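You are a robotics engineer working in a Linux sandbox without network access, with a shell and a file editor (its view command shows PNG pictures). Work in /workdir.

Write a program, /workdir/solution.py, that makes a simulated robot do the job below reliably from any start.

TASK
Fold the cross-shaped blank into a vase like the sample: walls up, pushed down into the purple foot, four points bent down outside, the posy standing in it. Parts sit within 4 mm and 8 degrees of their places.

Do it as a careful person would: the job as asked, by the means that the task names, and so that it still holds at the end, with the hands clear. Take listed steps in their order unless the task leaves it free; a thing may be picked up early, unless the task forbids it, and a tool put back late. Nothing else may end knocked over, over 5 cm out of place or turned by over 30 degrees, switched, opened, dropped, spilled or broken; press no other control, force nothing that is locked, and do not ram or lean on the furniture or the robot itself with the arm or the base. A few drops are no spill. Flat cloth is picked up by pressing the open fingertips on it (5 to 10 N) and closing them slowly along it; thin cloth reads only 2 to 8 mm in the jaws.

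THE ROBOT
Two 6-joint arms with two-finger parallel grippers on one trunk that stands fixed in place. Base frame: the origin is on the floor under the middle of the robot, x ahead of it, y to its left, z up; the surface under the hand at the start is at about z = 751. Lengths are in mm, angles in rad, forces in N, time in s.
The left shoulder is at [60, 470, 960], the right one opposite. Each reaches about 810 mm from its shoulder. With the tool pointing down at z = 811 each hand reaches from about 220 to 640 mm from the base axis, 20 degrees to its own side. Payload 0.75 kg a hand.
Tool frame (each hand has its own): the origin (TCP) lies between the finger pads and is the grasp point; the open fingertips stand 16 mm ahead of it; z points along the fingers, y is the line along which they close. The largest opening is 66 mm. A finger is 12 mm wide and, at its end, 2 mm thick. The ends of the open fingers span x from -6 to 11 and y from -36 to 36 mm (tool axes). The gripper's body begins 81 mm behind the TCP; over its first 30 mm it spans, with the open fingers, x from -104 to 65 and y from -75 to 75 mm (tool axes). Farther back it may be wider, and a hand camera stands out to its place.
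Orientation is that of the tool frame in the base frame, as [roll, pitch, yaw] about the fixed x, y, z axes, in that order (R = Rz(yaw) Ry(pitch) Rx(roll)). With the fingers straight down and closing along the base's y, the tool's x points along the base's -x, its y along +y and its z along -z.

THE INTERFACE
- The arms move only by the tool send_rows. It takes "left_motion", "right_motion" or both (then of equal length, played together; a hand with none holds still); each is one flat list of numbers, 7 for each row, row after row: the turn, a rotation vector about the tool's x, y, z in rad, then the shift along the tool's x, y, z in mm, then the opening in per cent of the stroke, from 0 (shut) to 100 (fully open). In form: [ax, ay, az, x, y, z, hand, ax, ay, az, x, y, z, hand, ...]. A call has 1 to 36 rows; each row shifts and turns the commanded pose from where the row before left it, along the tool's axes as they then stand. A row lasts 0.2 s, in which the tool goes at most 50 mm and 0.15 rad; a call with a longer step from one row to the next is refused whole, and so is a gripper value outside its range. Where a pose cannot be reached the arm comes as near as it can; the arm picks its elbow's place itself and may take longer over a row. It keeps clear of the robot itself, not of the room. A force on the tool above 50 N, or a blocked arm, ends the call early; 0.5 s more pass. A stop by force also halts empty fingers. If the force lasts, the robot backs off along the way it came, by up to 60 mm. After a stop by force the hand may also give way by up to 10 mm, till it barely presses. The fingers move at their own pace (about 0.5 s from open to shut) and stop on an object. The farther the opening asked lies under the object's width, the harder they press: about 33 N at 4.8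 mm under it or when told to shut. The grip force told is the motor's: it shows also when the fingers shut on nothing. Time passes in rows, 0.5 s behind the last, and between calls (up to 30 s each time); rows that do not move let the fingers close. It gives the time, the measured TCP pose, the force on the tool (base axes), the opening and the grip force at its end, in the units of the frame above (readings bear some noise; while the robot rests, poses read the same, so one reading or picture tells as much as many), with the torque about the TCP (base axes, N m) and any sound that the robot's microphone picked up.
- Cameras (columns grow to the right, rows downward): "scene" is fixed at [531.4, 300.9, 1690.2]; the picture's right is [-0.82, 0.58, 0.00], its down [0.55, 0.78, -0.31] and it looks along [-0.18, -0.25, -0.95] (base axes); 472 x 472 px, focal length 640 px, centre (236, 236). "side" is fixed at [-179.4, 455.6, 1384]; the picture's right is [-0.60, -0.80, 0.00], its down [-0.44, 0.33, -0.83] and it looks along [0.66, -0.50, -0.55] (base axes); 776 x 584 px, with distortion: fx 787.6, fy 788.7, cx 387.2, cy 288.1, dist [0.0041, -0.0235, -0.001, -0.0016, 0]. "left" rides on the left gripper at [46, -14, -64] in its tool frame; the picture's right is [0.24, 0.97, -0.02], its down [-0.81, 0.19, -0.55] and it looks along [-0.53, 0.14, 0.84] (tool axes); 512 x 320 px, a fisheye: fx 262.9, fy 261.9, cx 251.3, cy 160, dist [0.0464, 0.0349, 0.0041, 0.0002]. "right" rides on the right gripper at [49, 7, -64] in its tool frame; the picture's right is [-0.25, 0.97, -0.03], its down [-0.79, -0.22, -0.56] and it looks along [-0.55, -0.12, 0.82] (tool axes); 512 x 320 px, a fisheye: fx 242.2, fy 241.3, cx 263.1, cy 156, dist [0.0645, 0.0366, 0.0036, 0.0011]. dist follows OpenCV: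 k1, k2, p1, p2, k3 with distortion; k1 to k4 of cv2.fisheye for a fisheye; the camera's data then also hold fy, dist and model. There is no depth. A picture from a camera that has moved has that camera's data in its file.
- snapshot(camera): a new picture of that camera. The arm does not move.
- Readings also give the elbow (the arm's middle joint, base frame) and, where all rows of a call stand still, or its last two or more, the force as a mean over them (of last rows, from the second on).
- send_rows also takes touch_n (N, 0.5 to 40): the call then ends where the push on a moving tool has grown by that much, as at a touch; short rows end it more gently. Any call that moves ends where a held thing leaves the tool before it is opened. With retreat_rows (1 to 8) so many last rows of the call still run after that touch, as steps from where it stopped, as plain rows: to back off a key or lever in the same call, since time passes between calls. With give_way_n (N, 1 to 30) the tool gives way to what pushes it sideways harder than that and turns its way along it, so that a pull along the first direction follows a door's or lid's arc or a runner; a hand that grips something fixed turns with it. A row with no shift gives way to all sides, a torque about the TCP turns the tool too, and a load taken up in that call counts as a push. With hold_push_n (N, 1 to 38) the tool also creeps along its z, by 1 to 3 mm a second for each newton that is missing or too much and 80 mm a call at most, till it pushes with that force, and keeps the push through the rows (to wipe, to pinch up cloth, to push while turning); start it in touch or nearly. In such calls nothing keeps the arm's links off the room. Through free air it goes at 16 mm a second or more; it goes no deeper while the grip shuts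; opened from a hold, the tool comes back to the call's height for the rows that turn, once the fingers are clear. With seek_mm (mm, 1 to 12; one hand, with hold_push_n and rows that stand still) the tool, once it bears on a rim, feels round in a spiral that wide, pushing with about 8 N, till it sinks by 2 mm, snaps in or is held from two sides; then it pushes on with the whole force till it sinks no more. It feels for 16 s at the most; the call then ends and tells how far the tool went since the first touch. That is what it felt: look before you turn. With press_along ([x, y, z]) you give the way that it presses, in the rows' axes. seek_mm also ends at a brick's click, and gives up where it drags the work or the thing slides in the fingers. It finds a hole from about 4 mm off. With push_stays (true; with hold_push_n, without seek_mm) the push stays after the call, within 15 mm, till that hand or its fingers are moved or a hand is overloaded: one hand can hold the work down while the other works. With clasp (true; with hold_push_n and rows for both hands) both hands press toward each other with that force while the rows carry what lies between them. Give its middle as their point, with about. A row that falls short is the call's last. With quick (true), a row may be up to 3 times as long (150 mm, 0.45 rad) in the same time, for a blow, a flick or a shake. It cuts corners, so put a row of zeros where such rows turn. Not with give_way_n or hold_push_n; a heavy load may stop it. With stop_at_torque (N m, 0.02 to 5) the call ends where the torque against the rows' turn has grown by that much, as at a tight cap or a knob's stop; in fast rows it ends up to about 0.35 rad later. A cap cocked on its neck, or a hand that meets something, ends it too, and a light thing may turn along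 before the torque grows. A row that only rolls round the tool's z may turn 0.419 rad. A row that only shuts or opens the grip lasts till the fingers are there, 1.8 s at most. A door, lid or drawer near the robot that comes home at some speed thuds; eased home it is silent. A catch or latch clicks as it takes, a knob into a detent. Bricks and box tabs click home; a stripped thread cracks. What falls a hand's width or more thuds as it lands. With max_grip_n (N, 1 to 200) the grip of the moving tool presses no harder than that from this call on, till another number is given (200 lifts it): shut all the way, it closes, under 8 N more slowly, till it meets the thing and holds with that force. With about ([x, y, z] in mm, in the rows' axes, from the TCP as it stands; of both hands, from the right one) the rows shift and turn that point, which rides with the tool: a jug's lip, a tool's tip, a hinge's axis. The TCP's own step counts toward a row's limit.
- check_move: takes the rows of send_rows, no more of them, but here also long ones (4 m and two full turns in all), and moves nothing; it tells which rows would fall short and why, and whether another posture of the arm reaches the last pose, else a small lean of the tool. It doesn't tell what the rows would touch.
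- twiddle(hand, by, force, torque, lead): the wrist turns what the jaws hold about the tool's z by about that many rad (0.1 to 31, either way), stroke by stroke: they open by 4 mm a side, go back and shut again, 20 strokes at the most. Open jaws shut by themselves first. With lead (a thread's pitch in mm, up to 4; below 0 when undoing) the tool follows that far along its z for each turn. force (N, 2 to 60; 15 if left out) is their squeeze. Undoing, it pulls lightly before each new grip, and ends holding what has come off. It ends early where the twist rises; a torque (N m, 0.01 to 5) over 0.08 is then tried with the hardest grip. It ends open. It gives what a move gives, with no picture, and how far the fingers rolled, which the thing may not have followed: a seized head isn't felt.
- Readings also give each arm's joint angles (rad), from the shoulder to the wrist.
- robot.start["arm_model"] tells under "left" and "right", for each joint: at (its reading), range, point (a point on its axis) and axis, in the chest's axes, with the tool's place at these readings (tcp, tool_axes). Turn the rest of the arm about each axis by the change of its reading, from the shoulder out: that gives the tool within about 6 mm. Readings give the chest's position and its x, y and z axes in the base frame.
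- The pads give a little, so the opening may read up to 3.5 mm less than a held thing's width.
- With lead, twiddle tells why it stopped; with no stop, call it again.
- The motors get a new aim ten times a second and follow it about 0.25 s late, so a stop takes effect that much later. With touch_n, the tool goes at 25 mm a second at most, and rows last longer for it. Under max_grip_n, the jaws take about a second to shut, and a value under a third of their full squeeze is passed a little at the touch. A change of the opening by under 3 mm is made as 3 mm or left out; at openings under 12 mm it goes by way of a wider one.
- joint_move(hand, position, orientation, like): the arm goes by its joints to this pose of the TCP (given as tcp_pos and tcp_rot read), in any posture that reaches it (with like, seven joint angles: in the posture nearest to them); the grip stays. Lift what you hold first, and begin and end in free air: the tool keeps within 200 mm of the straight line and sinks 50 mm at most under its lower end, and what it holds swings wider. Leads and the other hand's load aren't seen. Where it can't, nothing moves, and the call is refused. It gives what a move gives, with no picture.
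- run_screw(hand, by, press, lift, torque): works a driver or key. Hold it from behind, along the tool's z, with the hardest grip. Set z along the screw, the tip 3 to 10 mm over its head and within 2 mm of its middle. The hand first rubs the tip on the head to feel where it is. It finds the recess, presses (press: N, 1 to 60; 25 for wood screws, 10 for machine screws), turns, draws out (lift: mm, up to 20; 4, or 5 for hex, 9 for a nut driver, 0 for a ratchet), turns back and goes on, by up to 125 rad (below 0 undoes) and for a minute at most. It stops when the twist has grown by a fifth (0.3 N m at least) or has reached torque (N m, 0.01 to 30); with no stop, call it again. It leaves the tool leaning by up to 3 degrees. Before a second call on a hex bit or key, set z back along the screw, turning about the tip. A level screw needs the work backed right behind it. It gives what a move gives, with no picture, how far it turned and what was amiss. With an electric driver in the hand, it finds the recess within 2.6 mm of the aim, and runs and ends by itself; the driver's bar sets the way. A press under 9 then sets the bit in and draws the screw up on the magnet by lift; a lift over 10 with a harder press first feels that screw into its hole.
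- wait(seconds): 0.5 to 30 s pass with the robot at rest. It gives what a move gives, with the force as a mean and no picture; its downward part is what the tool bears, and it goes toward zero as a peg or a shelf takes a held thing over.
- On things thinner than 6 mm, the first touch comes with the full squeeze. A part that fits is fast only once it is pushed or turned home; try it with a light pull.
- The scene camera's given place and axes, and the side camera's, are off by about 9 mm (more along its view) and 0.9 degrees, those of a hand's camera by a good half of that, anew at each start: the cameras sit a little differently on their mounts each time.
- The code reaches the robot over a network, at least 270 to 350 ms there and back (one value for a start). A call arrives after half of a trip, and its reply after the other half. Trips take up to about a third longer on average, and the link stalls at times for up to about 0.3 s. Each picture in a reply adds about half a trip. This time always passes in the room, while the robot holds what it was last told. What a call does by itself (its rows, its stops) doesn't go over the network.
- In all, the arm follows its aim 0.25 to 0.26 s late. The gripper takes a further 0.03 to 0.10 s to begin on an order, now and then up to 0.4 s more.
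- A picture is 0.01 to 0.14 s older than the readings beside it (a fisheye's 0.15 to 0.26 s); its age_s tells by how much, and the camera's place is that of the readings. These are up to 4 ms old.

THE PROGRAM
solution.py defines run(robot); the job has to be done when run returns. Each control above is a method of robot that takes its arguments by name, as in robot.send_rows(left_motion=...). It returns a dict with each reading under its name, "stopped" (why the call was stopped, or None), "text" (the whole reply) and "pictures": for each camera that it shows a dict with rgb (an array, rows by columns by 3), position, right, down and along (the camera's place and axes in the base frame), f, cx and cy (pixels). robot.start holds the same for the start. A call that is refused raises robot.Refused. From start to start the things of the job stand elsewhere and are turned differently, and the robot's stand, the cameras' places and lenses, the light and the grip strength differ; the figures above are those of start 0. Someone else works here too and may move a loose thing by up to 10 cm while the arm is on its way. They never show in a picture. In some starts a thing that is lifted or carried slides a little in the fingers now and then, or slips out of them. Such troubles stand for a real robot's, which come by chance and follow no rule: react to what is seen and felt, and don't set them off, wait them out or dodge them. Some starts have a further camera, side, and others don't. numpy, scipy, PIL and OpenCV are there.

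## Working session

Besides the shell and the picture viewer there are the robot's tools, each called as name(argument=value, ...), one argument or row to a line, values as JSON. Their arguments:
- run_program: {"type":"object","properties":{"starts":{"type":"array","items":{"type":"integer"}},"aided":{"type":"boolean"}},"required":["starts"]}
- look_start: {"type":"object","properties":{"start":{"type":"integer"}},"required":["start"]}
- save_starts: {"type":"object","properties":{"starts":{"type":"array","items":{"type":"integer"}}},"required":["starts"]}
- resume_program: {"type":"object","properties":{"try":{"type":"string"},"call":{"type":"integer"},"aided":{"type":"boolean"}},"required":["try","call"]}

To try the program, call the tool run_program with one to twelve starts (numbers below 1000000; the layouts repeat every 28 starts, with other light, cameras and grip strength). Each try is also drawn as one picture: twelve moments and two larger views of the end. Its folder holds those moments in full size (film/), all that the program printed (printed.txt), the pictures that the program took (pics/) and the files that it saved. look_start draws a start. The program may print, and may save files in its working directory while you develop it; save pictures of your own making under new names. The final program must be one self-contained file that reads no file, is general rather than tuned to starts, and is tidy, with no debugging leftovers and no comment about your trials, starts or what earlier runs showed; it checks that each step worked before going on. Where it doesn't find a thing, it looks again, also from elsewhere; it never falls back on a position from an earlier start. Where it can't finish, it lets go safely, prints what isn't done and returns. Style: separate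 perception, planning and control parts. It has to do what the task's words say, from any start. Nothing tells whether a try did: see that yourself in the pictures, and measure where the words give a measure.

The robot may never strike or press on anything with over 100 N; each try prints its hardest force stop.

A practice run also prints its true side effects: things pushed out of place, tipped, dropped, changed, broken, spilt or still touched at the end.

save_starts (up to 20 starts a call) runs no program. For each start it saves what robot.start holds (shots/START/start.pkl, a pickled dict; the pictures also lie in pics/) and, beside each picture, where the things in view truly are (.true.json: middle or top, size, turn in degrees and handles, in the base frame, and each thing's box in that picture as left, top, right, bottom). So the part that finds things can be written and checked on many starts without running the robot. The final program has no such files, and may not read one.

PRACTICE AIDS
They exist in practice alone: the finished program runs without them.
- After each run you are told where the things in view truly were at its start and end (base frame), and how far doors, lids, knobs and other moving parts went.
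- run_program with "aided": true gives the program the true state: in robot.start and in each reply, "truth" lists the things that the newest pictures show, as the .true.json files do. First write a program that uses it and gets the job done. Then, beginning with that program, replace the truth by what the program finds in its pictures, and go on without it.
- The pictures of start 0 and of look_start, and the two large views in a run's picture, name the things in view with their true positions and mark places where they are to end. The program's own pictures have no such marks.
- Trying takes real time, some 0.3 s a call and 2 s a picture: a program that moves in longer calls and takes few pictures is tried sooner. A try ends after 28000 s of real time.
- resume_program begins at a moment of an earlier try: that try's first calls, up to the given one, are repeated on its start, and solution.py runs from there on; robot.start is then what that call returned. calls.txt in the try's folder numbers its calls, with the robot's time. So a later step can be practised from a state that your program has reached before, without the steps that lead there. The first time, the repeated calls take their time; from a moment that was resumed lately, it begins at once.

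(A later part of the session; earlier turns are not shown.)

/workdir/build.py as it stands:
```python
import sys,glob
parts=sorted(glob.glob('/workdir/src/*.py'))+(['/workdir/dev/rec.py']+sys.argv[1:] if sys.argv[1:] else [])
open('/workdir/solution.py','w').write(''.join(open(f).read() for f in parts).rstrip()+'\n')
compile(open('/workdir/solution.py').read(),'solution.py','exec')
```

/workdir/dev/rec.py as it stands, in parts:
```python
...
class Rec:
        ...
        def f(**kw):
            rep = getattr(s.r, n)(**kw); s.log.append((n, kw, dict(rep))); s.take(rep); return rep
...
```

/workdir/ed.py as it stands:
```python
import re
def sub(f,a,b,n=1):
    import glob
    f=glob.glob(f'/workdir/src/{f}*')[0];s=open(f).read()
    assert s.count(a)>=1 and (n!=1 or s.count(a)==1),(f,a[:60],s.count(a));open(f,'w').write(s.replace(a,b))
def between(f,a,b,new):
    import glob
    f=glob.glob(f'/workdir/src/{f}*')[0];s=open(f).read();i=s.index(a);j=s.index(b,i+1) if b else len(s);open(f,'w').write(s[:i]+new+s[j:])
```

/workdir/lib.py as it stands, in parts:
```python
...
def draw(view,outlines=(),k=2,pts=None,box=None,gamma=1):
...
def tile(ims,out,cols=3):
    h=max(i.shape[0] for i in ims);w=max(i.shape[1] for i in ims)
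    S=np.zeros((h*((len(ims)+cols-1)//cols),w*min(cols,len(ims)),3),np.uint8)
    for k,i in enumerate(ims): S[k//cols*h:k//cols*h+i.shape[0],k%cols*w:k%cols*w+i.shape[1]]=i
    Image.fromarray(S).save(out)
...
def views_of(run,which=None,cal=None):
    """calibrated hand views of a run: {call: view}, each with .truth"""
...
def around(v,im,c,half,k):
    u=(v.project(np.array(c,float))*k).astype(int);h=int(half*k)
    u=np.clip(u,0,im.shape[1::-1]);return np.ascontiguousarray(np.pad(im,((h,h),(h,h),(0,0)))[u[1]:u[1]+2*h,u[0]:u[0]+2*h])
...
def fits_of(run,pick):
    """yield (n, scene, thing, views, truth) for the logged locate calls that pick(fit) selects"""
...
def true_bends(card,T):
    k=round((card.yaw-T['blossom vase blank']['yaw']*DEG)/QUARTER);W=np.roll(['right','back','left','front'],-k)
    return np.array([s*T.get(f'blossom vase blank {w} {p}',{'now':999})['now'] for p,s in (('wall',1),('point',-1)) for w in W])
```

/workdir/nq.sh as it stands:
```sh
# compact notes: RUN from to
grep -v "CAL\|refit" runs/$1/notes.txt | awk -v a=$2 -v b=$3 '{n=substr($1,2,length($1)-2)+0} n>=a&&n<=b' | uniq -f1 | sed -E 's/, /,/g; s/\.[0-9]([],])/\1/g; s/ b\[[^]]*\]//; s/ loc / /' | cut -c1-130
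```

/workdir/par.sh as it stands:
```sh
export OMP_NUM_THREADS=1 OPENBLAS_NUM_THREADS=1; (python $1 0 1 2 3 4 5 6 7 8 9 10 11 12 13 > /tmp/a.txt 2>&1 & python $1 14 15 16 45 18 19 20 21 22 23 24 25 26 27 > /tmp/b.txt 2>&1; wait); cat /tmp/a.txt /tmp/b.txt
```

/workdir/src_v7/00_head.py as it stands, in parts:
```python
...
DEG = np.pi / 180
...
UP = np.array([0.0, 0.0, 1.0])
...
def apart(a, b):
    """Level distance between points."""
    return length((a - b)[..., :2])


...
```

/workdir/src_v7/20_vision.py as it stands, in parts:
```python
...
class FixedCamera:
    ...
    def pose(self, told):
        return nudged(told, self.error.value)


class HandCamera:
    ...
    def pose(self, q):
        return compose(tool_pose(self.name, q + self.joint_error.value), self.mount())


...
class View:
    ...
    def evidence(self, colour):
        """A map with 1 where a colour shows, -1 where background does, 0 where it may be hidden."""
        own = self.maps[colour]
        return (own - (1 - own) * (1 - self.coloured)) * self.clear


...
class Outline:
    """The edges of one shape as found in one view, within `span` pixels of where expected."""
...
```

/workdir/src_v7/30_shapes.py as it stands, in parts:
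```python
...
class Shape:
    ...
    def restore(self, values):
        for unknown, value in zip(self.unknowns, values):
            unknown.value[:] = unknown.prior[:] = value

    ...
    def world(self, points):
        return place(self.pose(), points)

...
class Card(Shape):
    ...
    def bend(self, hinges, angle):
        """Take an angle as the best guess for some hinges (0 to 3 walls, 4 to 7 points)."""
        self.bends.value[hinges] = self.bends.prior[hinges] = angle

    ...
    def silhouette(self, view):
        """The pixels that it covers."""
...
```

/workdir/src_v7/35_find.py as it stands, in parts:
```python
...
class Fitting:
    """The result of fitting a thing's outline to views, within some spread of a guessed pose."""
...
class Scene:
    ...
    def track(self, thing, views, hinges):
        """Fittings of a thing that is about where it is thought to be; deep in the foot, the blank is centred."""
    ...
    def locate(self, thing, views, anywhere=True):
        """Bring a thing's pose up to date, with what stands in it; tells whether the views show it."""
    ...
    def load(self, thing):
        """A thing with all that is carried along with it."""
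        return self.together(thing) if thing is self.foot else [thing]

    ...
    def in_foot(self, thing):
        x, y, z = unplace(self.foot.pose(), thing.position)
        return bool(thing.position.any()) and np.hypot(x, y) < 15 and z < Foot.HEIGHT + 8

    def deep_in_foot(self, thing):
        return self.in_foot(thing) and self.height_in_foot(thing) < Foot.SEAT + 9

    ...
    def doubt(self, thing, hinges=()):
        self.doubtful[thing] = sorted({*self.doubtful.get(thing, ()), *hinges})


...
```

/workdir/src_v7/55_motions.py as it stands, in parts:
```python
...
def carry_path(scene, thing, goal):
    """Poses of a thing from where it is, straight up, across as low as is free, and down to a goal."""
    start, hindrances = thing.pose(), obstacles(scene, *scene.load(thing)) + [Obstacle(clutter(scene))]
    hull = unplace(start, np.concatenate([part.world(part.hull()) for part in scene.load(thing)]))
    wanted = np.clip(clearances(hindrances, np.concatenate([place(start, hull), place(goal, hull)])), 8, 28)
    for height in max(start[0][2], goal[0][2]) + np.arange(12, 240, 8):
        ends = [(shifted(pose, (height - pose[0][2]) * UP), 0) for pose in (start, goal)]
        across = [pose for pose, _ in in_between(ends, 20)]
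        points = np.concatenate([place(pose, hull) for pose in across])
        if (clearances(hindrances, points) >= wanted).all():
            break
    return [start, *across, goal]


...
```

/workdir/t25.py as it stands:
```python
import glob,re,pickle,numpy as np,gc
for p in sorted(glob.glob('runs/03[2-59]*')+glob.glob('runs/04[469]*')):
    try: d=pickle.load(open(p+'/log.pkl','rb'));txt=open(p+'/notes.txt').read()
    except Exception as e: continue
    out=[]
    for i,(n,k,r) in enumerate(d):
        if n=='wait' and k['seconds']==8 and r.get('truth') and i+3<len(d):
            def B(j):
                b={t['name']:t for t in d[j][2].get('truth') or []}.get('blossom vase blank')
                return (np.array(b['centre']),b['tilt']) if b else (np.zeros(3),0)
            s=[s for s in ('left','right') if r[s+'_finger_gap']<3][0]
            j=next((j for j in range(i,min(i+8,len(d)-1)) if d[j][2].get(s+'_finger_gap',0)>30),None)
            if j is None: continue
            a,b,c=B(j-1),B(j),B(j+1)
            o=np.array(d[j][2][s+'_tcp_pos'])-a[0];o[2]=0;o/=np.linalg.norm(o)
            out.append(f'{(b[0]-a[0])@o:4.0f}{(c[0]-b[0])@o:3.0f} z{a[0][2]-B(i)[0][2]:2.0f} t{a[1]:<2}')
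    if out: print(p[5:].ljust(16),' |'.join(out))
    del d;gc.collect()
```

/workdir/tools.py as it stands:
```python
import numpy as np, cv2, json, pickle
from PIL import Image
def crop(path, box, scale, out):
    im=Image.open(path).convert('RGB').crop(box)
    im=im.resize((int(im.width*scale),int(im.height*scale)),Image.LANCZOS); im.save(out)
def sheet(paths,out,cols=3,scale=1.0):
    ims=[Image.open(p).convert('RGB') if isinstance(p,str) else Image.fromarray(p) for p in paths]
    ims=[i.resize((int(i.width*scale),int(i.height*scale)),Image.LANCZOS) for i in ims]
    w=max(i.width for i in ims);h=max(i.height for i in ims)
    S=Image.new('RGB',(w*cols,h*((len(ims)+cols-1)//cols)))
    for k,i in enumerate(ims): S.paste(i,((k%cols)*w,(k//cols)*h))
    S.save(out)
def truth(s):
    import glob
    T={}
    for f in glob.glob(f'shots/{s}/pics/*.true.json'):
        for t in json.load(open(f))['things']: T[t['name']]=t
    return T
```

```bash
cd /workdir && bash nq.sh 054_start966020 230 520 | grep -v "foot \|shut" | cut -c1-125; sed -n '/^class View/,/^class Outline/p' src/20_vision.py; grep -n -B2 -A32 "^def colour_maps\|^def colour" src/20_vision.py
```

```text
[235] #17 0.90 blank [417,119,808] y97 t6.4 ERR [-2,5,0] y0 T7 B[54,56,59,58,0,0,0,0]
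[251] #19 0.87 blank [419,119,794] y97 t0.6 ERR [-3,5,0] y0 T0 B[55,57,58,58,0,0,0,0]
[259] AT left Press [-44,31,70,0,79,-141]
[273] sunk [-3,3,-1]
[280] rides False
[288] #21 0.83 blank [419,122,768] y98 t0.7 ERR [-3,4,0] y1 T1 B[89,87,88,90,2,25,20,25]
[294] AT left Bend [-44,33,71,0,76,-51]
[310] #23 0.93 blank [419,119,767] y97 t0.6 ERR [-3,5,0] y0 T0 B[89,88,88,89,108,25,20,25]
[315] AT left Bend [-44,34,70,0,77,38]
[329] #25 0.84 blank [422,120,767] y98 t0.4 ERR [-2,5,0] y1 T0 B[89,89,88,88,107,108,20,25]
[334] AT left Bend [-44,33,71,0,76,127]
[349] #27 0.90 blank [423,121,768] y98 t0.6 ERR [-2,5,1] y0 T0 B[89,89,89,88,107,108,108,25]
[353] AT left Bend [-44,33,70,0,76,37]
[367] #29 0.72 blank [419,119,768] y99 t0.1 ERR [-3,5,1] y1 T0 B[88,88,89,89,107,108,107,108]
[371] AT left Bend [-44,34,70,0,77,37]
[384] #31 0.72 blank [420,119,768] y99 t0.2 ERR [-3,5,1] y1 T0 B[88,89,89,88,107,107,107,108]
[390] AT left Bend [-44,33,70,0,76,37]
[404] #33 0.70 blank [421,119,768] y99 t0.4 ERR [-3,5,1] y0 T0 B[88,88,89,89,107,107,107,108]
[410] AT left Bend [-44,34,69,0,77,36]
[428] #35 0.71 blank [423,119,768] y100 t0.5 ERR [-2,5,0] y1 T1 B[88,88,89,89,107,107,107,108]
[432] AT left Bend [-44,34,69,0,77,36]
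[448] #37 0.72 blank [422,120,768] y101 t0.1 ERR [-3,6,1] y1 T0 B[88,88,89,89,107,107,107,108]
[453] AT left Bend [-44,34,69,0,78,35]
[466] #39 0.69 blank [423,119,768] y101 t0.1 ERR [-2,5,1] y1 T0 B[88,88,89,89,107,107,107,108]
[471] AT left Bend [-44,34,69,0,78,34]
[485] #41 0.74 blank [422,119,768] y102 t0.2 ERR [-2,5,1] y0 T0 B[88,89,89,88,107,107,107,108]
[491] AT left Carry [-60,28,67,0,70,1]
[503] #42 0.69 posy [425,117,858] y-83 t0.4 ERR [0,5,-0] y-5 T0
class View:
    """One picture with its camera's geometry."""

    def __init__(self, camera, picture, near=None, gap=None):
        self.camera = camera
        self.lens = Lens(picture)
        self.anchor = camera.anchor(picture, near)
        self.gap = gap
        self.rgb = cv2.GaussianBlur(np.asarray(picture["rgb"], np.float32), (0, 0), 0.6)
        self.chroma = (self.rgb @ np.float32([1, -2, 1]))[..., None]
        self.maps = colour_maps(self.rgb)
        self.coloured = np.minimum(sum(self.maps[colour] for colour in THING_COLOURS), 1)
        self.clear = np.ones(self.rgb.shape[:2], np.float32)
        self.play = pose_error(0.5, 0.12 * DEG) if gap is not None else pose_error(0.8, 1e-6)
        self.unknowns = camera.unknowns + [self.play]

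    def pose(self):
        return nudged(self.camera.pose(self.anchor), self.play.value)

    def project(self, points):
        return self.lens.pixels(unplace(self.pose(), points))

    def hide(self, points, radius):
        """Mark the pixels that are covered by balls round points."""
        sizes = radius * self.lens.focal[0] / length(points - self.pose()[0])
        for (u, v), size in zip(np.clip(self.project(points), -3000, 3000), sizes):
            cv2.circle(self.clear, (int(u), int(v)), int(size) + 1, 0, -1)

    def evidence(self, colour):
        """A map with 1 where a colour shows, -1 where background does, 0 where it may be hidden."""
        own = self.maps[colour]
        return (own - (1 - own) * (1 - self.coloured)) * self.clear


def edge_samples(edges, step):
    """Points along edges (start, end, a point inside); each with one ahead and one inward."""
    start, end, inner = np.moveaxis(np.reshape(edges, (-1, 3, 3)), 1, 0)
    counts = np.maximum(length(end - start) // step, 1).astype(int)
    edge = np.repeat(np.arange(len(counts)), counts)
    shares = (np.arange(len(edge)) - (np.cumsum(counts) - counts)[edge] + 0.5) / counts[edge]
    points = start[edge] + shares[:, None] * (end - start)[edge]
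    return np.stack([points, points + 0.2 * unit(end - start)[edge],
                     points + 0.2 * unit(inner[edge] - points)], 1)


class Outline:
102-
103-
104:def colour_maps(rgb):
105-    """How well each pixel fits each colour (0 to 1), judged against the table's white."""
106-    logs = np.log(cv2.GaussianBlur(rgb, (0, 0), 0.8) + 12)
107-    tones = np.dstack([logs.mean(2), (logs[..., 0] + logs[..., 2]) / 2 - logs[..., 1],
108-                       logs[..., 2] - logs[..., 0]])
109-    some = tones[::3, ::3].reshape(-1, 3)
110-    grey = some[(np.abs(some[:, 1]) < 0.11) & (np.abs(some[:, 2]) < 0.3)]
111-    grey = grey if len(grey) > 100 else some
112-    white = np.median(grey[grey[:, 0] > np.percentile(grey[:, 0], 95) - 0.3], axis=0)
113-    light, magenta, blue = np.moveaxis(tones - white, 2, 0)
114-    plain = ramp(np.abs(magenta + 0.02), 0.2, 0.12)
115-    lilac = ramp(magenta, 0.04, 0.09) * ramp(magenta, 0.33, 0.26) * ramp(blue, -0.3, -0.18)
116-    lilac = cv2.morphologyEx(lilac, cv2.MORPH_OPEN, np.ones((3, 3), np.uint8))
117-    lilac = cv2.morphologyEx(lilac, cv2.MORPH_CLOSE, np.ones((5, 5), np.uint8))
118-    glare = ramp(rgb.max(2), 240, 252) * ramp(rgb.min(2), 170, 200)
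119-    return {
120-        "board": ramp(light, -0.25, -0.42) * ramp(light, -1.35, -1.1) * plain * ramp(blue, -0.25, -0.15),
121-        "table": ramp(light, -0.55, -0.35) * ramp(np.abs(magenta), 0.1, 0.06),
122-        "dark": ramp(light, -0.25, -0.45) * plain,
123-        "bright": ramp(light, -0.75, -0.45),
124-        "lilac": lilac,
125-        "card": np.maximum(lilac, 0.7 * glare),
126-        "purple": ramp(magenta, 0.24, 0.34) * ramp(blue, -0.18, -0.05),
127-        "pink": ramp(magenta, 0.2, 0.3) * ramp(blue, -0.15, -0.25) * ramp(blue, -0.9, -0.75),
128-        "green": ramp(magenta, -0.17, -0.28) * ramp(blue - 1.7 * magenta, -0.05, 0.1),
129-        "yellow": ramp(magenta, -0.1, -0.18) * ramp(blue - 1.7 * magenta, -0.02, -0.15),
130-    }
131-
132-
133-THING_COLOURS = ("lilac", "purple", "pink", "green", "yellow")
134-
135-
136-class View:
```

```bash
cd /workdir && grep " #29\| #31" runs/054_start966020/notes.txt; bash nq.sh 054_start966020 500 530; cat > t30.py <<'EOF'
from lib import *
V=views_of('054_start966020')
ims=[]
for c,v in V.items():
    if v.gap is None: continue
    logs=np.log(cv2.GaussianBlur(v.rgb,(0,0),.8)+12)
    t=np.dstack([logs.mean(2),(logs[...,0]+logs[...,2])/2-logs[...,1],logs[...,2]-logs[...,0]])
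    some=t[::3,::3].reshape(-1,3);grey=some[(abs(some[:,1])<.11)&(abs(some[:,2])<.3)]
    w=np.median(grey[grey[:,0]>np.percentile(grey[:,0],95)-.3],axis=0)
    if c<60 or 340<c<390: print(c,v.camera.side,w,(v.maps['lilac']>.5).mean().round(2))
    if 355<c<370 or 343<c<349:
        e=v.evidence('card');ims+=[v.rgb.astype('uint8'),np.dstack([127+127*e]*3).astype('uint8'),np.dstack([np.clip(t[...,1]*800+60,0,255)]*3).astype('uint8')]
tile(ims,'v/a.png',3)
EOF
python t30.py
```

```text
[367] #29 loc 0.72 blank [419.6, 119.5, 768.4] y99 t0.1 b[87, 88, 88, 86, 104, 105, 105, 83] ERR [-3.4, 5.5, 1.4] y1 T0 B[88, 88, 89, 89, 107, 108, 107, 108]
[384] #31 loc 0.72 blank [420.9, 119.6, 768.7] y99 t0.2 b[87, 88, 88, 86, 104, 105, 106, 80] ERR [-3.1, 5.6, 1.7] y1 T0 B[88, 89, 89, 88, 107, 107, 107, 108]
[503] #42 0.69 posy [425,117,858] y-83 t0.4 ERR [0,5,-0] y-5 T0
[522] #43 0.93 foot [421,120,763] y-168 t0.1 ERR [-2,5,1] y1 T0
[522] #44 0.83 blank [421,120,767] y102 t0.2 ERR [-2,6,0] y1 T0 B[88,89,89,88,107,107,107,108]
[522] #45 0.87 posy [424,118,768] y-73 t0.2 ERR [-0,6,0] y0 T0
[523] cpu 48
[525] END | blank [424,114,767] y11 t0 |  foot [424,115,781] y-169 t0 |  posy [420,111,854] y-73 t0 | wall 89.0 88.5 88.3 88.7 | pTraceback (most recent call last):
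  File "/workdir/t30.py", line 10, in <module>
    if c<60 or 340<c<390: print(c,v.camera.side,w,(v.maps['lilac']>.5).mean().round(2))
                                  ^^^^^^^^^^^^^
AttributeError: 'HandCamera' object has no attribute 'side'
```

View /workdir/v/a.png

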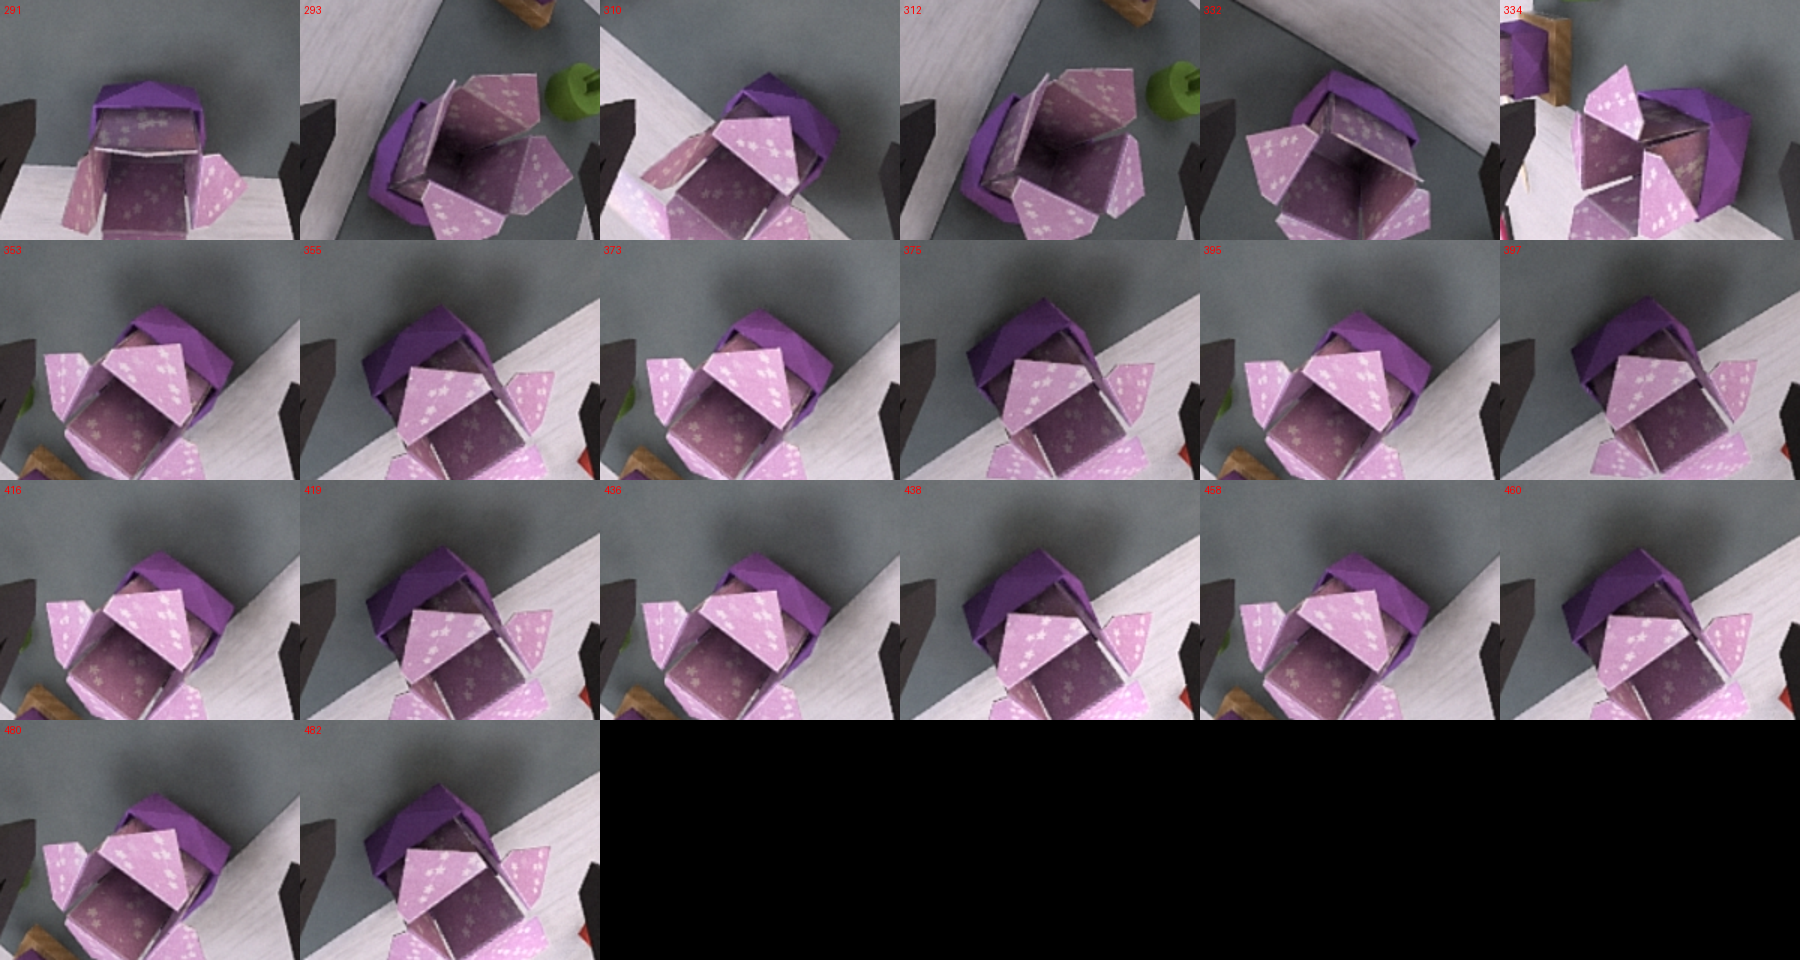

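```bash
cd /workdir && cat > t30.py <<'EOF'
from lib import *
ims=[]
for n,S,th,vs,T in fits_of('054_start966020',lambda f:f[1]=='blank' and 360<max(f[2])<370):
    S.doubt(th,[5,7]);S.locate(th,vs);print(th.bends.value/DEG,true_bends(th,T))
    os_=[Outline(v,th,4) for v in vs]
    for v in vs:
        e=v.evidence('card');k=4 if v.gap is not None else 10;h=70 if v.gap is not None else 28+12*(v.rgb.shape[1]>500);k=280/h
        ev=cv2.resize(np.dstack([127+127*e]*3).astype('uint8'),None,fx=k,fy=k)
        c=th.world(50*UP);ims+=[around(v,draw(v,os_,k),c,h,k),around(v,ev,c,h,k)]
    for a in range(60,125,8):
        th.bend(7,a*DEG);print(a,[int(v.evidence('card')[th.silhouette(v)].sum()) for v in vs])
tile(ims[::2]+ims[1::2],'v/a.png',4)
EOF
python t30.py; sed -n '/^class Outline/,$p' src/20_vision.py
```

```text
[ 87.39  87.7   87.83  86.08 104.35 104.52 104.84  83.22] [ 88.5  88.3  88.7  89.  107.3 107.5 107.4 107.8]
60 [6859, 7387, 1738, 0]
68 [6919, 7411, 1744, 0]
76 [6993, 7400, 1752, 0]
84 [7062, 7302, 1758, 0]
92 [7133, 7169, 1770, 0]
100 [7188, 7014, 1776, 0]
108 [7251, 6866, 1784, 0]
116 [7177, 6718, 1786, 0]
124 [7087, 6666, 1777, 0]
class Outline:
    """The edges of one shape as found in one view, within `span` pixels of where expected."""

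    NOISE = 0.6

    def __init__(self, view, shape, span):
        self.view, self.shape, self.span = view, shape, span
        self.unknowns = shape.depends_on(view)
        samples = shape.rim(view)
        at, ahead, inward = np.moveaxis(shape.pixels(view, samples), 1, 0)
        normals = unit(ahead - at)[:, ::-1] * [1, -1]
        normals *= np.where(((inward - at) * normals).sum(1) > 0, -1, 1)[:, None]
        image, inside, outside, unhidden = shape.looks(view)
        in_sight = (sample(unhidden, at - 2.5 * normals, 0) > 0.5) & (sample(unhidden, at + 4 * normals, 0) > 0.5)
        at, normals, self.expected = at[in_sight], normals[in_sight], samples[in_sight, 0]
        rows, offsets = self.steps(at, normals, image, inside, outside)
        self.points, self.normals = self.expected[rows], normals[rows]
        self.pixels = at[rows] + self.normals * offsets[:, None]

    def steps(self, at, normals, image, inside, outside):
        """Which samples have a step from `inside` to `outside` along their normal, and how far off."""
        offsets = np.arange(-self.span - 3, self.span + 3.1, 0.5)
        line = at[:, None] + normals[:, None] * offsets[:, None]
        colours = sample(image, line)
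        contrast = length(colours[:, 3:-7] - colours[:, 7:-3])
        before, here, after = contrast[:, :-2], contrast[:, 1:-1], contrast[:, 2:]
        fitting = sample(inside, line[:, 1:-11], 0) * sample(outside, line[:, 11:-1], 0)
        peak = (here >= before) & (here > after) & (here > 8) & (fitting > 0.35)
        score = np.where(peak, fitting * np.sqrt(here), 0) / (1 + 0.5 * (offsets[6:-6] / self.span) ** 2)
        rows = np.flatnonzero(score.max(1) > 0)
        best = rows, score[rows].argmax(1)
        fine = (before[best] - after[best]) / (before[best] - 2 * here[best] + after[best]) / 4
        return rows, offsets[6:-6][best[1]] + fine

    def misfit(self):
        """Distances in pixels between the shape's edges and the found ones."""
        return ((self.shape.pixels(self.view, self.points) - self.pixels) * self.normals).sum(1)

    def matches(self, tolerance=1.2):
        return int((np.abs(self.misfit()) < tolerance).sum())


def support(outlines):
    """Share of the edge points in sight that were found where the shapes have them."""
    return sum(o.matches() for o in outlines) / max(sum(len(o.expected) for o in outlines), 40)


def adjust(outlines, free, rounds=3):
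    """Robust Gauss-Newton fit of the free unknowns."""
    ends = np.cumsum([len(u.value) for u in free])
    columns = {id(u): np.arange(end - len(u.value), end) for u, end in zip(free, ends)}
    spread = np.concatenate([u.spread for u in free])
    for _ in range(rounds):
        normal = np.eye(len(spread))
        slope = np.concatenate([u.value - u.prior for u in free]) / spread
        for outline in outlines:
            own = [u for u in outline.unknowns if id(u) in columns]
            if not own or not len(outline.points):
                continue
            misfit, jacobian = outline.misfit(), []
            for unknown in own:
                for i, step in enumerate(unknown.spread * 1e-4):
                    unknown.value[i] += step
                    jacobian.append((outline.misfit() - misfit) * 1e4)
                    unknown.value[i] -= step
            weight = 1 / (1 + (misfit / max(0.5, outline.span / 5)) ** 2) / Outline.NOISE**2
            jacobian, index = np.array(jacobian), np.concatenate([columns[id(u)] for u in own])
            normal[np.ix_(index, index)] += (jacobian * weight) @ jacobian.T
            slope[index] += (jacobian * weight) @ misfit
        change = np.linalg.solve(normal, slope) * spread
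        for unknown in free:
            unknown.value -= change[columns[id(unknown)]]


def fit(pairs, free, spans=(10, 5, 3), earlier=()):
    """Fit unknowns to (view, shape) pairs and earlier outlines, seeking edges in ever narrower bands."""
    for span in spans:
        outlines = [Outline(view, shape, span) for view, shape in pairs]
        adjust([*outlines, *earlier], free)
    return outlines
```

View /workdir/v/a.png

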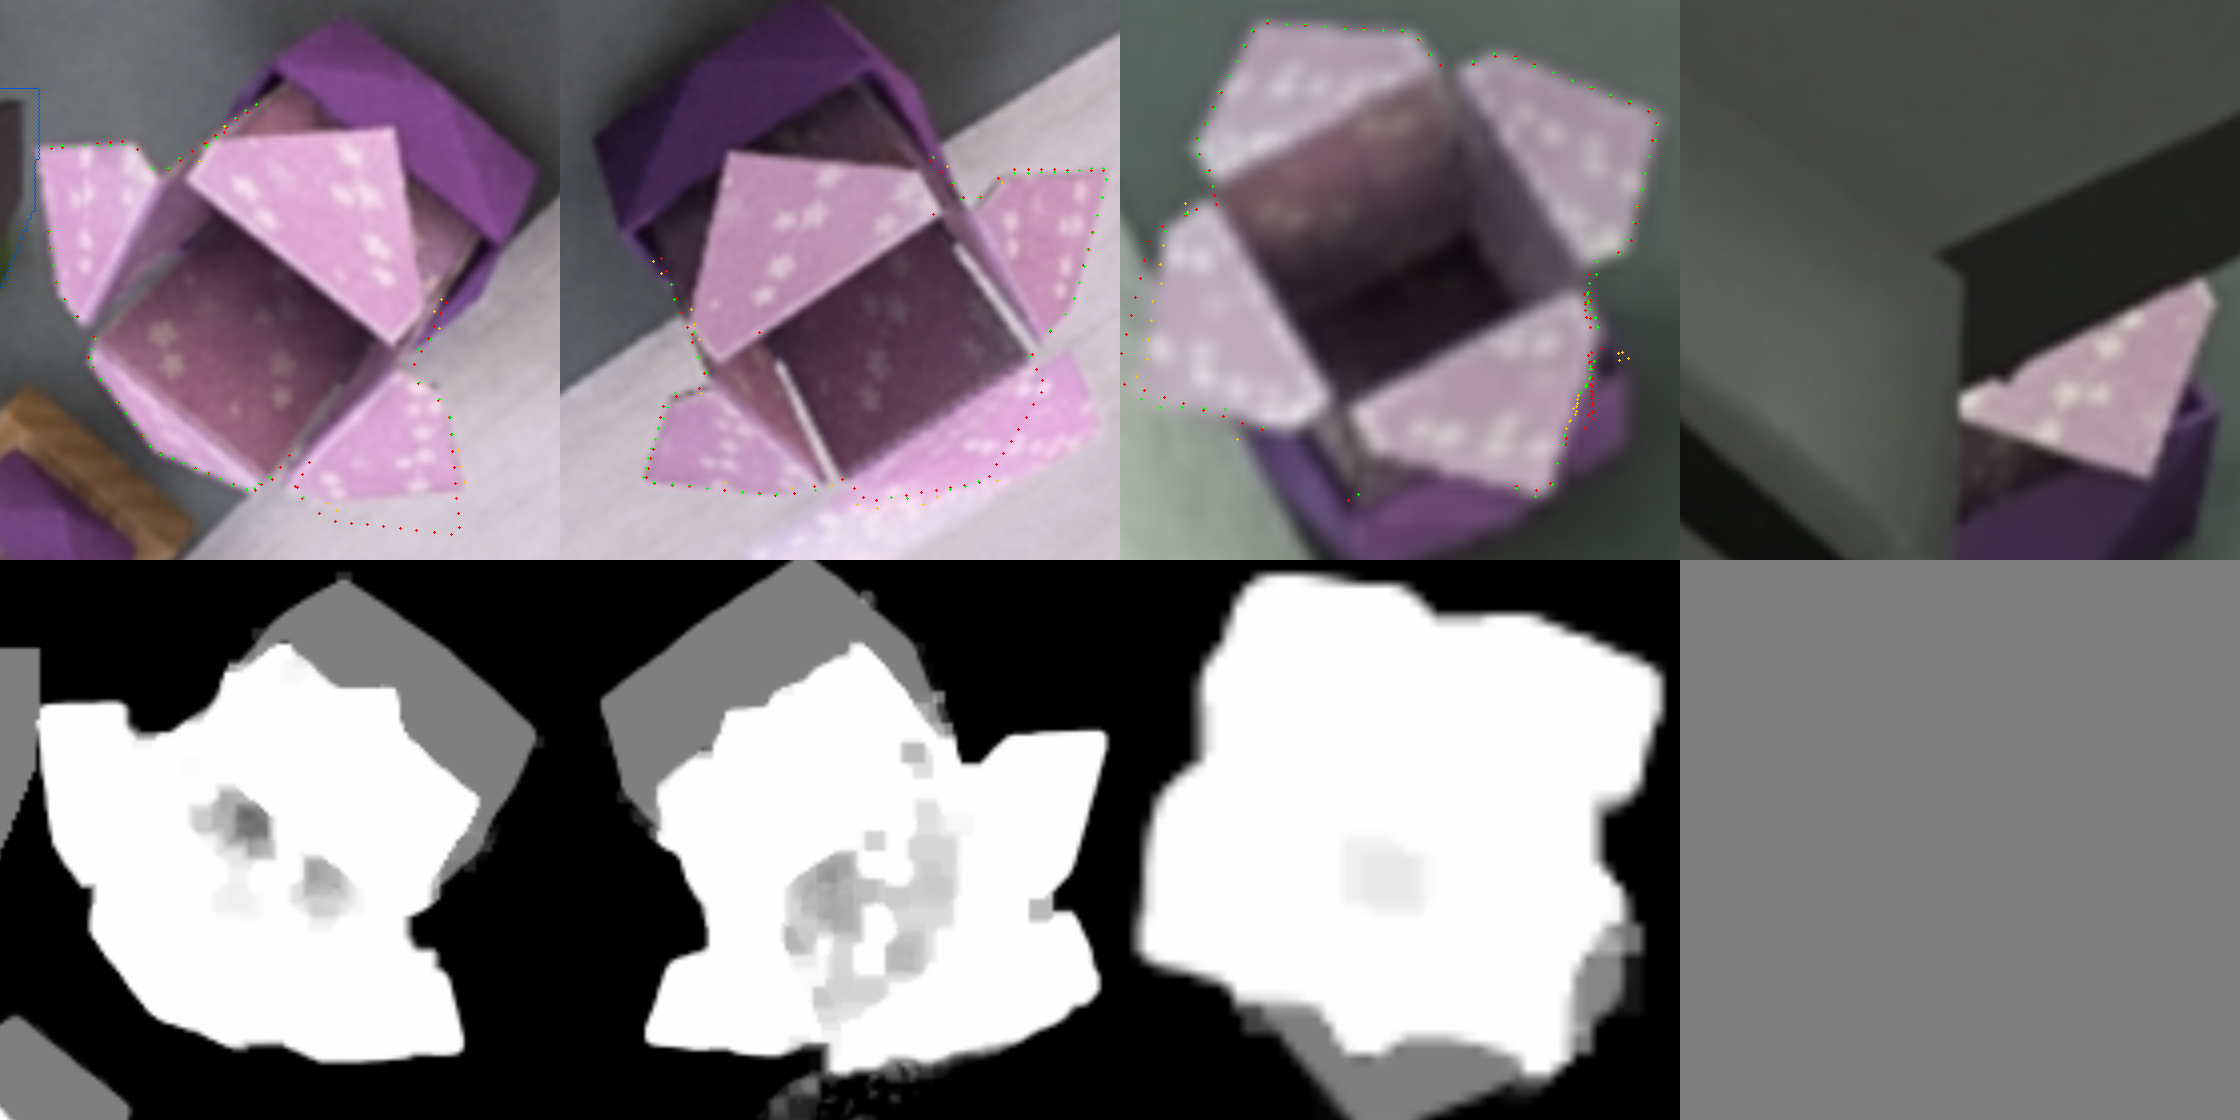

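```bash
cd /workdir && grep -n "FITS" dev/*.py | head -5; python - <<'EOF'
import pickle
F=pickle.load(open('runs/054_start966020/fits.pkl','rb'));print(len(F[29]),F[29][1:],F[29][0].keys())
EOF
ls -d runs/0{39,4[0-9],5[0-9]}_*/fits.pkl 2>/dev/null | sed 's/runs.//;s/.fits.pkl//' | tr '\n' ' '
```

```text
5 ('blank', [363, 365, 366, 367], (), {}) dict_keys(['board', 'blank', 'foot', 'posy', 'sample', 'stand'])
039_start11016 039_start126019 039_start154024 039_start42008 042_start126019 042_start154024 042_start195 042_start280001 042_start280002 042_start280006 042_start280009 042_start280020 042_start280021 042_start280023 042_start280025 042_start280027 044_start280009 044_start280023 044_start308003 044_start308004 044_start308005 044_start308007 044_start308010 044_start308012 044_start308013 044_start308016 044_start308017 044_start308026 046_start476002 046_start616018 046_start672021 046_start700024 049_start476002 049_start756002 049_start784002 049_start812027 049_start840021 049_start868006 054_start966020 
```

```bash
cd /workdir && cat > t31.py <<'EOF'
from lib import *
CAP=[1]
def scan(self, views, hinge):
    def cover(angle):
        card.bend(hinge, angle)
        return sum(signs[card.silhouette(view)].sum() for view, signs in zip(views, evidence))
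    card, evidence = self.thing, [np.minimum(view.evidence("card"),CAP[0]) for view in views]
    angles, expected = np.arange(0, 100 if hinge < 4 else 130, 4) * DEG, card.bends.value[hinge]
    card.bend(hinge, max(angles, key=lambda angle: cover(angle) - 35*(1+CAP[0])/2 * abs(angle - expected)))
Fitting.scan=scan
for run in sys.argv[1:]:
  for n,S,th,vs,T in fits_of(run,lambda f:f[1]=='blank' and len(f[2])>=3):
    B=true_bends(th,T);st=[u.value.copy() for u in th.unknowns];pose=th.pose()
    if S.deep_in_foot(th): H=[4,5,6,7]
    elif apart(th.position,S.stand)<5 and th.lean<.02: H=[0,1,2,3]
    else: continue
    if S.in_foot(S.posy) or abs(B).max()>500: continue
    out=[]
    for CAP[0] in (1,.5,.3):
        th.restore(st);S.doubtful={};S.doubt(th,H)
        f=S.track(th,vs,H)[0] if H[0] else Fitting(th,vs,pose,H)
        th.restore(f.values);out.append(round(abs(th.bends.value/DEG-B)[H].max()))
    print(run,n,H[0],*out,flush=True)
EOF
export OMP_NUM_THREADS=1 OPENBLAS_NUM_THREADS=1
R=$(ls -d runs/0{54,49,46,44,39}_*/fits.pkl | sed 's/runs.//;s/.fits.pkl//'); echo $R | tr ' ' '\n' | timeout 1500 xargs -P2 -n1 python t31.py > /tmp/t31.txt 2>&1; wc -l /tmp/t31.txt; awk '$4>8||$5>8||$6>8' /tmp/t31.txt
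```

```text
268 /tmp/t31.txt
039_start11016 22 4 19 19 19
039_start11016 24 4 11 13 14
044_start280009 17 4 17 17 17
044_start280023 21 4 10 10 10
044_start308003 23 4 60 3 3
044_start308007 17 4 7 8 9
044_start308010 19 4 8 9 9
044_start308012 17 4 11 11 16
044_start308013 21 4 14 28 28
046_start476002 6 0 3 37 37
046_start616018 20 4 15 17 17
049_start476002 10 0 37 37 37
049_start756002 21 4 10 11 11
049_start812027 15 4 8 9 9
049_start840021 12 0 0 22 22
049_start840021 14 0 0 40 40
049_start840021 21 4 8 9 8
049_start840021 23 4 10 10 10
049_start868006 17 4 7 7 11
049_start868006 21 4 6 7 9
054_start966020 21 4 11 11 11
054_start966020 29 4 25 3 3
054_start966020 31 4 29 3 3
054_start966020 33 4 35 3 3
054_start966020 35 4 21 3 3
054_start966020 37 4 25 3 3
054_start966020 39 4 18 2 2
054_start966020 41 4 24 3 3
```

```bash
cd /workdir && python - <<'EOF'
from ed import *
between('35','    def scan(self, views, hinge):','class Scene:','''    def scan(self, views, hinge):
        """Set a hinge to the angle at which the card best covers its colour; in doubt, near the expected one.

        Loose paper of that colour may lie behind the points, so for them it counts less than the background.
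        """
        def cover(angle):
            card.bend(hinge, angle)
            return sum(signs[card.silhouette(view)].sum() for view, signs in zip(views, evidence))

        most, weight = (100, 1.0) if hinge < 4 else (130, 0.5)
        card, evidence = self.thing, [np.minimum(view.evidence("card"), weight) for view in views]
        angles, expected = np.arange(0, most, 4) * DEG, card.bends.value[hinge]
        card.bend(hinge, max(angles, key=lambda angle: cover(angle) - 35 * abs(angle - expected)))


''')
EOF
grep "SETBACK" runs/054_start966020/notes.txt; bash nq.sh 054_start966020 0 232 | cut -c1-110 | grep -v shut; sed -i "s/^for p in sorted(.*/import sys\nfor p in sorted(glob.glob(f'runs\/{sys.argv[1]}*')):/" t25.py; python t25.py 054
```

```text
[199] SETBACK something was moved
[23] #0 0.92 sample [433,-92,763] y-84 t0.0 ERR [-0,5,1] y0 T0
[23] #1 0.98 foot [442,181,764] y-159 t1.1 ERR [-2,5,1] y0 T0
[23] #2 0.86 posy [335,-11,764] y-62 t0.3 ERR [-0,3,1] y0 T0
[48] cal board [351,144,763] y7 t0.0 ERR [-3,4,0] y1 T0
[48] cal blank [336,295,794] y21 t0.0 ERR [-4,5,1] y0 T0 B[0,0,0,0,0,0,0,0]
[48] cal foot [441,181,764] y-158 t0.6 ERR [-3,5,1] y1 T0
[48] cal posy [334,-11,764] y-61 t0.2 ERR [-0,3,1] y1 T0
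[58] AT left Carry [-37,33,83,-4,59,-57]
[67] #3 0.99 foot [418,125,840] y-175 t1.4 ERR [-3,5,1] y-1 T0
[85] #4 1.00 foot [418,124,763] y-173 t0.1 ERR [-2,5,1] y0 T0
[94] AT left Fold [38,13,152,-67,65,74]
[99] #5 0.90 blank [340,282,800] y20 t15.0 ERR [-4,3,0] y0 T16 B[0,-1,0,0,0,0,0,0]
[111] #6 0.96 blank [337,299,794] y-84 t0.7 ERR [-4,4,1] y0 T0 B[0,59,0,1,0,0,0,0]
[116] AT left Fold [31,20,134,-55,73,65]
[121] #7 0.95 blank [339,291,799] y-84 t14.1 ERR [-4,3,0] y1 T14 B[0,59,1,0,0,0,0,0]
[133] #8 0.96 blank [335,301,794] y-174 t0.3 ERR [-5,4,1] y1 T0 B[1,58,60,0,0,0,0,0]
[140] AT left Fold [31,20,134,-55,73,66]
[145] #9 0.91 blank [336,295,800] y-175 t13.8 ERR [-4,3,0] y0 T14 B[1,57,60,1,0,0,0,0]
[157] #10 0.97 blank [337,300,794] y94 t0.3 ERR [-4,4,1] y0 T0 B[0,56,60,59,0,0,0,0]
[164] AT left Fold [30,21,132,-54,74,65]
[169] #11 0.92 blank [338,294,800] y94 t13.5 ERR [-5,4,0] y0 T14 B[1,56,59,59,0,0,0,0]
[181] #12 0.95 blank [338,297,794] y95 t0.3 ERR [-5,4,1] y1 T0 B[61,56,59,58,0,0,0,0]
[192] AT left Carry [3,-9,134,145,-59,19]
[199] #13 0.87 blank [417,125,809] y97 t7.3 ERR [-3,5,0] y0 T8 B[54,56,59,58,0,0,0,0]
[199] MOVED foot [418,124,763] y-173 t0.1 ERR [-4,10,1] y0 T0
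[199] #14 1.00 foot [420,119,763] y-172 t0.1 ERR [-2,5,1] y1 T0
[199] SETBACK something was moved
[216] #15 0.95 blank [339,298,794] y95 t0.3 ERR [-4,4,1] y1 T0 B[60,56,59,58,0,0,0,0]
[222] #16 1.00 foot [419,119,763] y-173 t0.2 ERR [-3,5,1] y0 T0
[228] AT left Carry [5,-8,134,144,-59,20]
054_start966020     0  0 z-1 t2  |   0  0 z 0 t2  |  -1  0 z 0 t2  |   0  0 z 0 t2 
```

```bash
cd /workdir && cat > t32.py <<'EOF'
import glob,re,pickle,numpy as np,gc,sys
for p in sorted(q for a in sys.argv[1:] for q in glob.glob(f'runs/{a}_*')):
    try: d=pickle.load(open(p+'/log.pkl','rb'));L=open(p+'/notes.txt').read().split('\n')
    except Exception: continue
    acts=[(int(re.match(r'\[(\d+)',l).group(1)),l.split()[3]) for l in L if ' AT ' in l]
    last={};out=[]
    for i,(n,k,r) in enumerate(d):
        for t in r.get('truth') or []:
            if t['name'] in ('purple vase foot','paper posy','sample vase'):
                c=np.array(t['centre']);o=last.get(t['name'])
                if o is not None and 3.5<np.linalg.norm((c-o[0])[:2]) and abs(c[2]-o[0][2])<1.5 and abs(c[2]-o[1])<2.5:
                    a=[a for a in acts if a[0]<=i];out.append(f"{t['name'].split()[-1]}{np.linalg.norm((c-o[0])[:2]):.0f}@{a[-1][1] if a else ''}+{i-a[-1][0] if a else i}")
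                last[t['name']]=(c,o[1] if o else c[2])
    print(p[5:],*out);del d;gc.collect()
EOF
timeout 400 python t32.py 044 046 049 054
python - <<'EOF'
from ed import *
sub('55','''    for height in max(start[0][2], goal[0][2]) + np.arange(12, 240, 8):''','''    droop = 10 if thing is scene.card else 0
    for height in max(start[0][2], goal[0][2]) + np.arange(12 + droop, 240, 8):''')
EOF
```

```text
044_start280009 foot8@Press+13 foot4@Press+14 foot4@Bend+8 foot4@Bend+9 foot4@Bend+4 foot8@Bend+5 foot6@Bend+6 foot6@Bend+5 foot4@Bend+6
044_start280023 foot6@Press+16 foot4@Bend+6 foot5@Bend+5 foot4@Bend+6 foot5@Bend+4 foot5@Bend+5
044_start308003 foot11@Press+15 foot4@Bend+6
044_start308004 foot9@Bend+3 foot4@Bend+4 foot8@Bend+5 foot7@Bend+6 foot7@Bend+6 foot6@Bend+8
044_start308005 foot10@Press+12
044_start308007 foot4@Bend+3 foot4@Bend+4
044_start308010 foot5@Press+15
044_start308012 foot9@Press+14
044_start308013 foot5@Press+16 foot4@Bend+7
044_start308016 foot6@Press+14 foot8@Bend+3
044_start308017
044_start308026 foot4@Press+16 foot6@Bend+6 foot4@Bend+7
046_start476002
046_start616018 foot4@Press+17
046_start672021 foot7@Press+12 foot5@Bend+6 foot4@Bend+7
046_start700024 foot6@Press+15 foot4@Press+16 foot4@Bend+4 foot4@Bend+3
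049_start476002
049_start756002 foot9@Press+18
049_start784002 foot4@Carry+15 foot5@Bend+3 foot4@Bend+5
049_start812027 posy8@Carry+5
049_start840021 foot4@Bend+6 foot5@Bend+3 foot4@Bend+5
049_start868006 foot7@Press+15
054_start966020 vase5@Fold+14 foot6@Press+13
```

```bash
cd /workdir && bash par.sh sim.py > /tmp/after.txt; diff <(sed 's/ *[0-9]*s$//' /tmp/before.txt) <(sed 's/ *[0-9]*s$//' /tmp/after.txt); grep -c '!!' /tmp/after.txt; cat s8.py | head -20
```

```text
0
from sim import *
import lib
def walls_only(S,o):
    o=[o];t0=time.time()
    for n in range(14):
        if not flat_walls(S): break
        P=plan_fold(S,flat_walls(S))
        if P: m=P.motion;o.append(f'{P.side[0].upper()}{(m.yaws[2]-m.yaws[0])/DEG:.0f}');S.card.put(m.result);S.card.bend(m.wall,58*DEG);continue
        P=plan_return_to_stand(S,flat_walls(S))
        if not P: o.append('STUCK');break
        y=S.card.yaw;S.move(S.card,P.motion.path[-1]);S.card.put((S.stand,rot_z(S.card.yaw)));o.append(f'c{wrap(S.card.yaw-y)/DEG:.0f}')
    if flat_walls(S) or len(o)>7: print(*o,'FAIL'*bool(flat_walls(S)),f'{time.time()-t0:.0f}s',flush=True)
    return len(o)-1
if __name__=='__main__':
  for s in map(int,sys.argv[1:]):
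    rng=np.random.default_rng(s);N=[]
    S=true_scene(s)
    for _ in range(4):
        if not has_room(S): P,th=plan_room(S);S.move(th,P.motion.path[-1])
    for k in range(24 if s==2 else 8):
```

```bash
cd /workdir && python - <<'EOF'
import pickle
d=pickle.load(open('runs/054_start966020/log.pkl','rb'));last={}
for i,(n,k,r) in enumerate(d[:260]):
    for t in r.get('truth') or []:
        if t['name'] in ('purple vase foot','folding board','sample vase'):
            if i>80 and last.get(t['name'],(0,0))[0]!=t['centre']: print(i,n,len(k.get('left_motion',[]))//7,t['name'],t['centre'],'last seen',last.get(t['name']))
            last[t['name']]=(t['centre'],i)
    if n=='wait' : print(i,'wait',r['left_ft_force'])
EOF
```

```text
101 wait [-6.6, 5.9, -0.5]
123 wait [-6.1, 6.6, 0.4]
146 send_rows 26 purple vase foot [422.0, 116.0, 781.0] last seen ([421.0, 119.0, 781.0], 145)
146 send_rows 26 folding board [356.0, 138.0, 774.0] last seen ([355.0, 140.0, 774.0], 145)
147 wait [-5.4, 6.8, 0.3]
166 send_rows 3 folding board [356.0, 136.0, 774.0] last seen ([356.0, 138.0, 774.0], 165)
170 send_rows 26 purple vase foot [423.0, 114.0, 781.0] last seen ([422.0, 116.0, 781.0], 169)
170 send_rows 26 folding board [357.0, 135.0, 774.0] last seen ([356.0, 136.0, 774.0], 169)
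171 wait [-5.3, 5.7, 0.5]
178 send_rows 14 sample vase [435.0, -103.0, 860.0] last seen ([433.0, -98.0, 860.0], 81)
240 send_rows 7 purple vase foot [422.0, 114.0, 781.0] last seen ([423.0, 114.0, 781.0], 239)
```

```bash
cd /workdir && python - <<'EOF'
from ed import *
sub('55','''    droop = 10 if thing is scene.card else 0
    for height in max(start[0][2], goal[0][2]) + np.arange(12 + droop, 240, 8):''','''    for height in max(start[0][2], goal[0][2]) + np.arange(12, 240, 8):''')
EOF
diff -r src src_v7; rm -rf src_v8; cp -r src src_v8; python build.py dev/full.py; df -h /workdir | tail -1
```

```text
diff -r src/35_find.py src_v7/35_find.py
91,94c91
<         """Set a hinge to the angle at which the card best covers its colour; in doubt, near the expected one.
< 
<         Loose paper of that colour may lie behind the points, so for them it counts less than the background.
<         """
---
>         """Set a hinge to the angle at which the card best covers its colour; in doubt, near the expected one."""
99,101c96,97
<         most, weight = (100, 1.0) if hinge < 4 else (130, 0.5)
<         card, evidence = self.thing, [np.minimum(view.evidence("card"), weight) for view in views]
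<         angles, expected = np.arange(0, most, 4) * DEG, card.bends.value[hinge]
---
>         card, evidence = self.thing, [view.evidence("card") for view in views]
>         angles, expected = np.arange(0, 100 if hinge < 4 else 130, 4) * DEG, card.bends.value[hinge]
/dev/vda        252G   21G   61G  26% /
```

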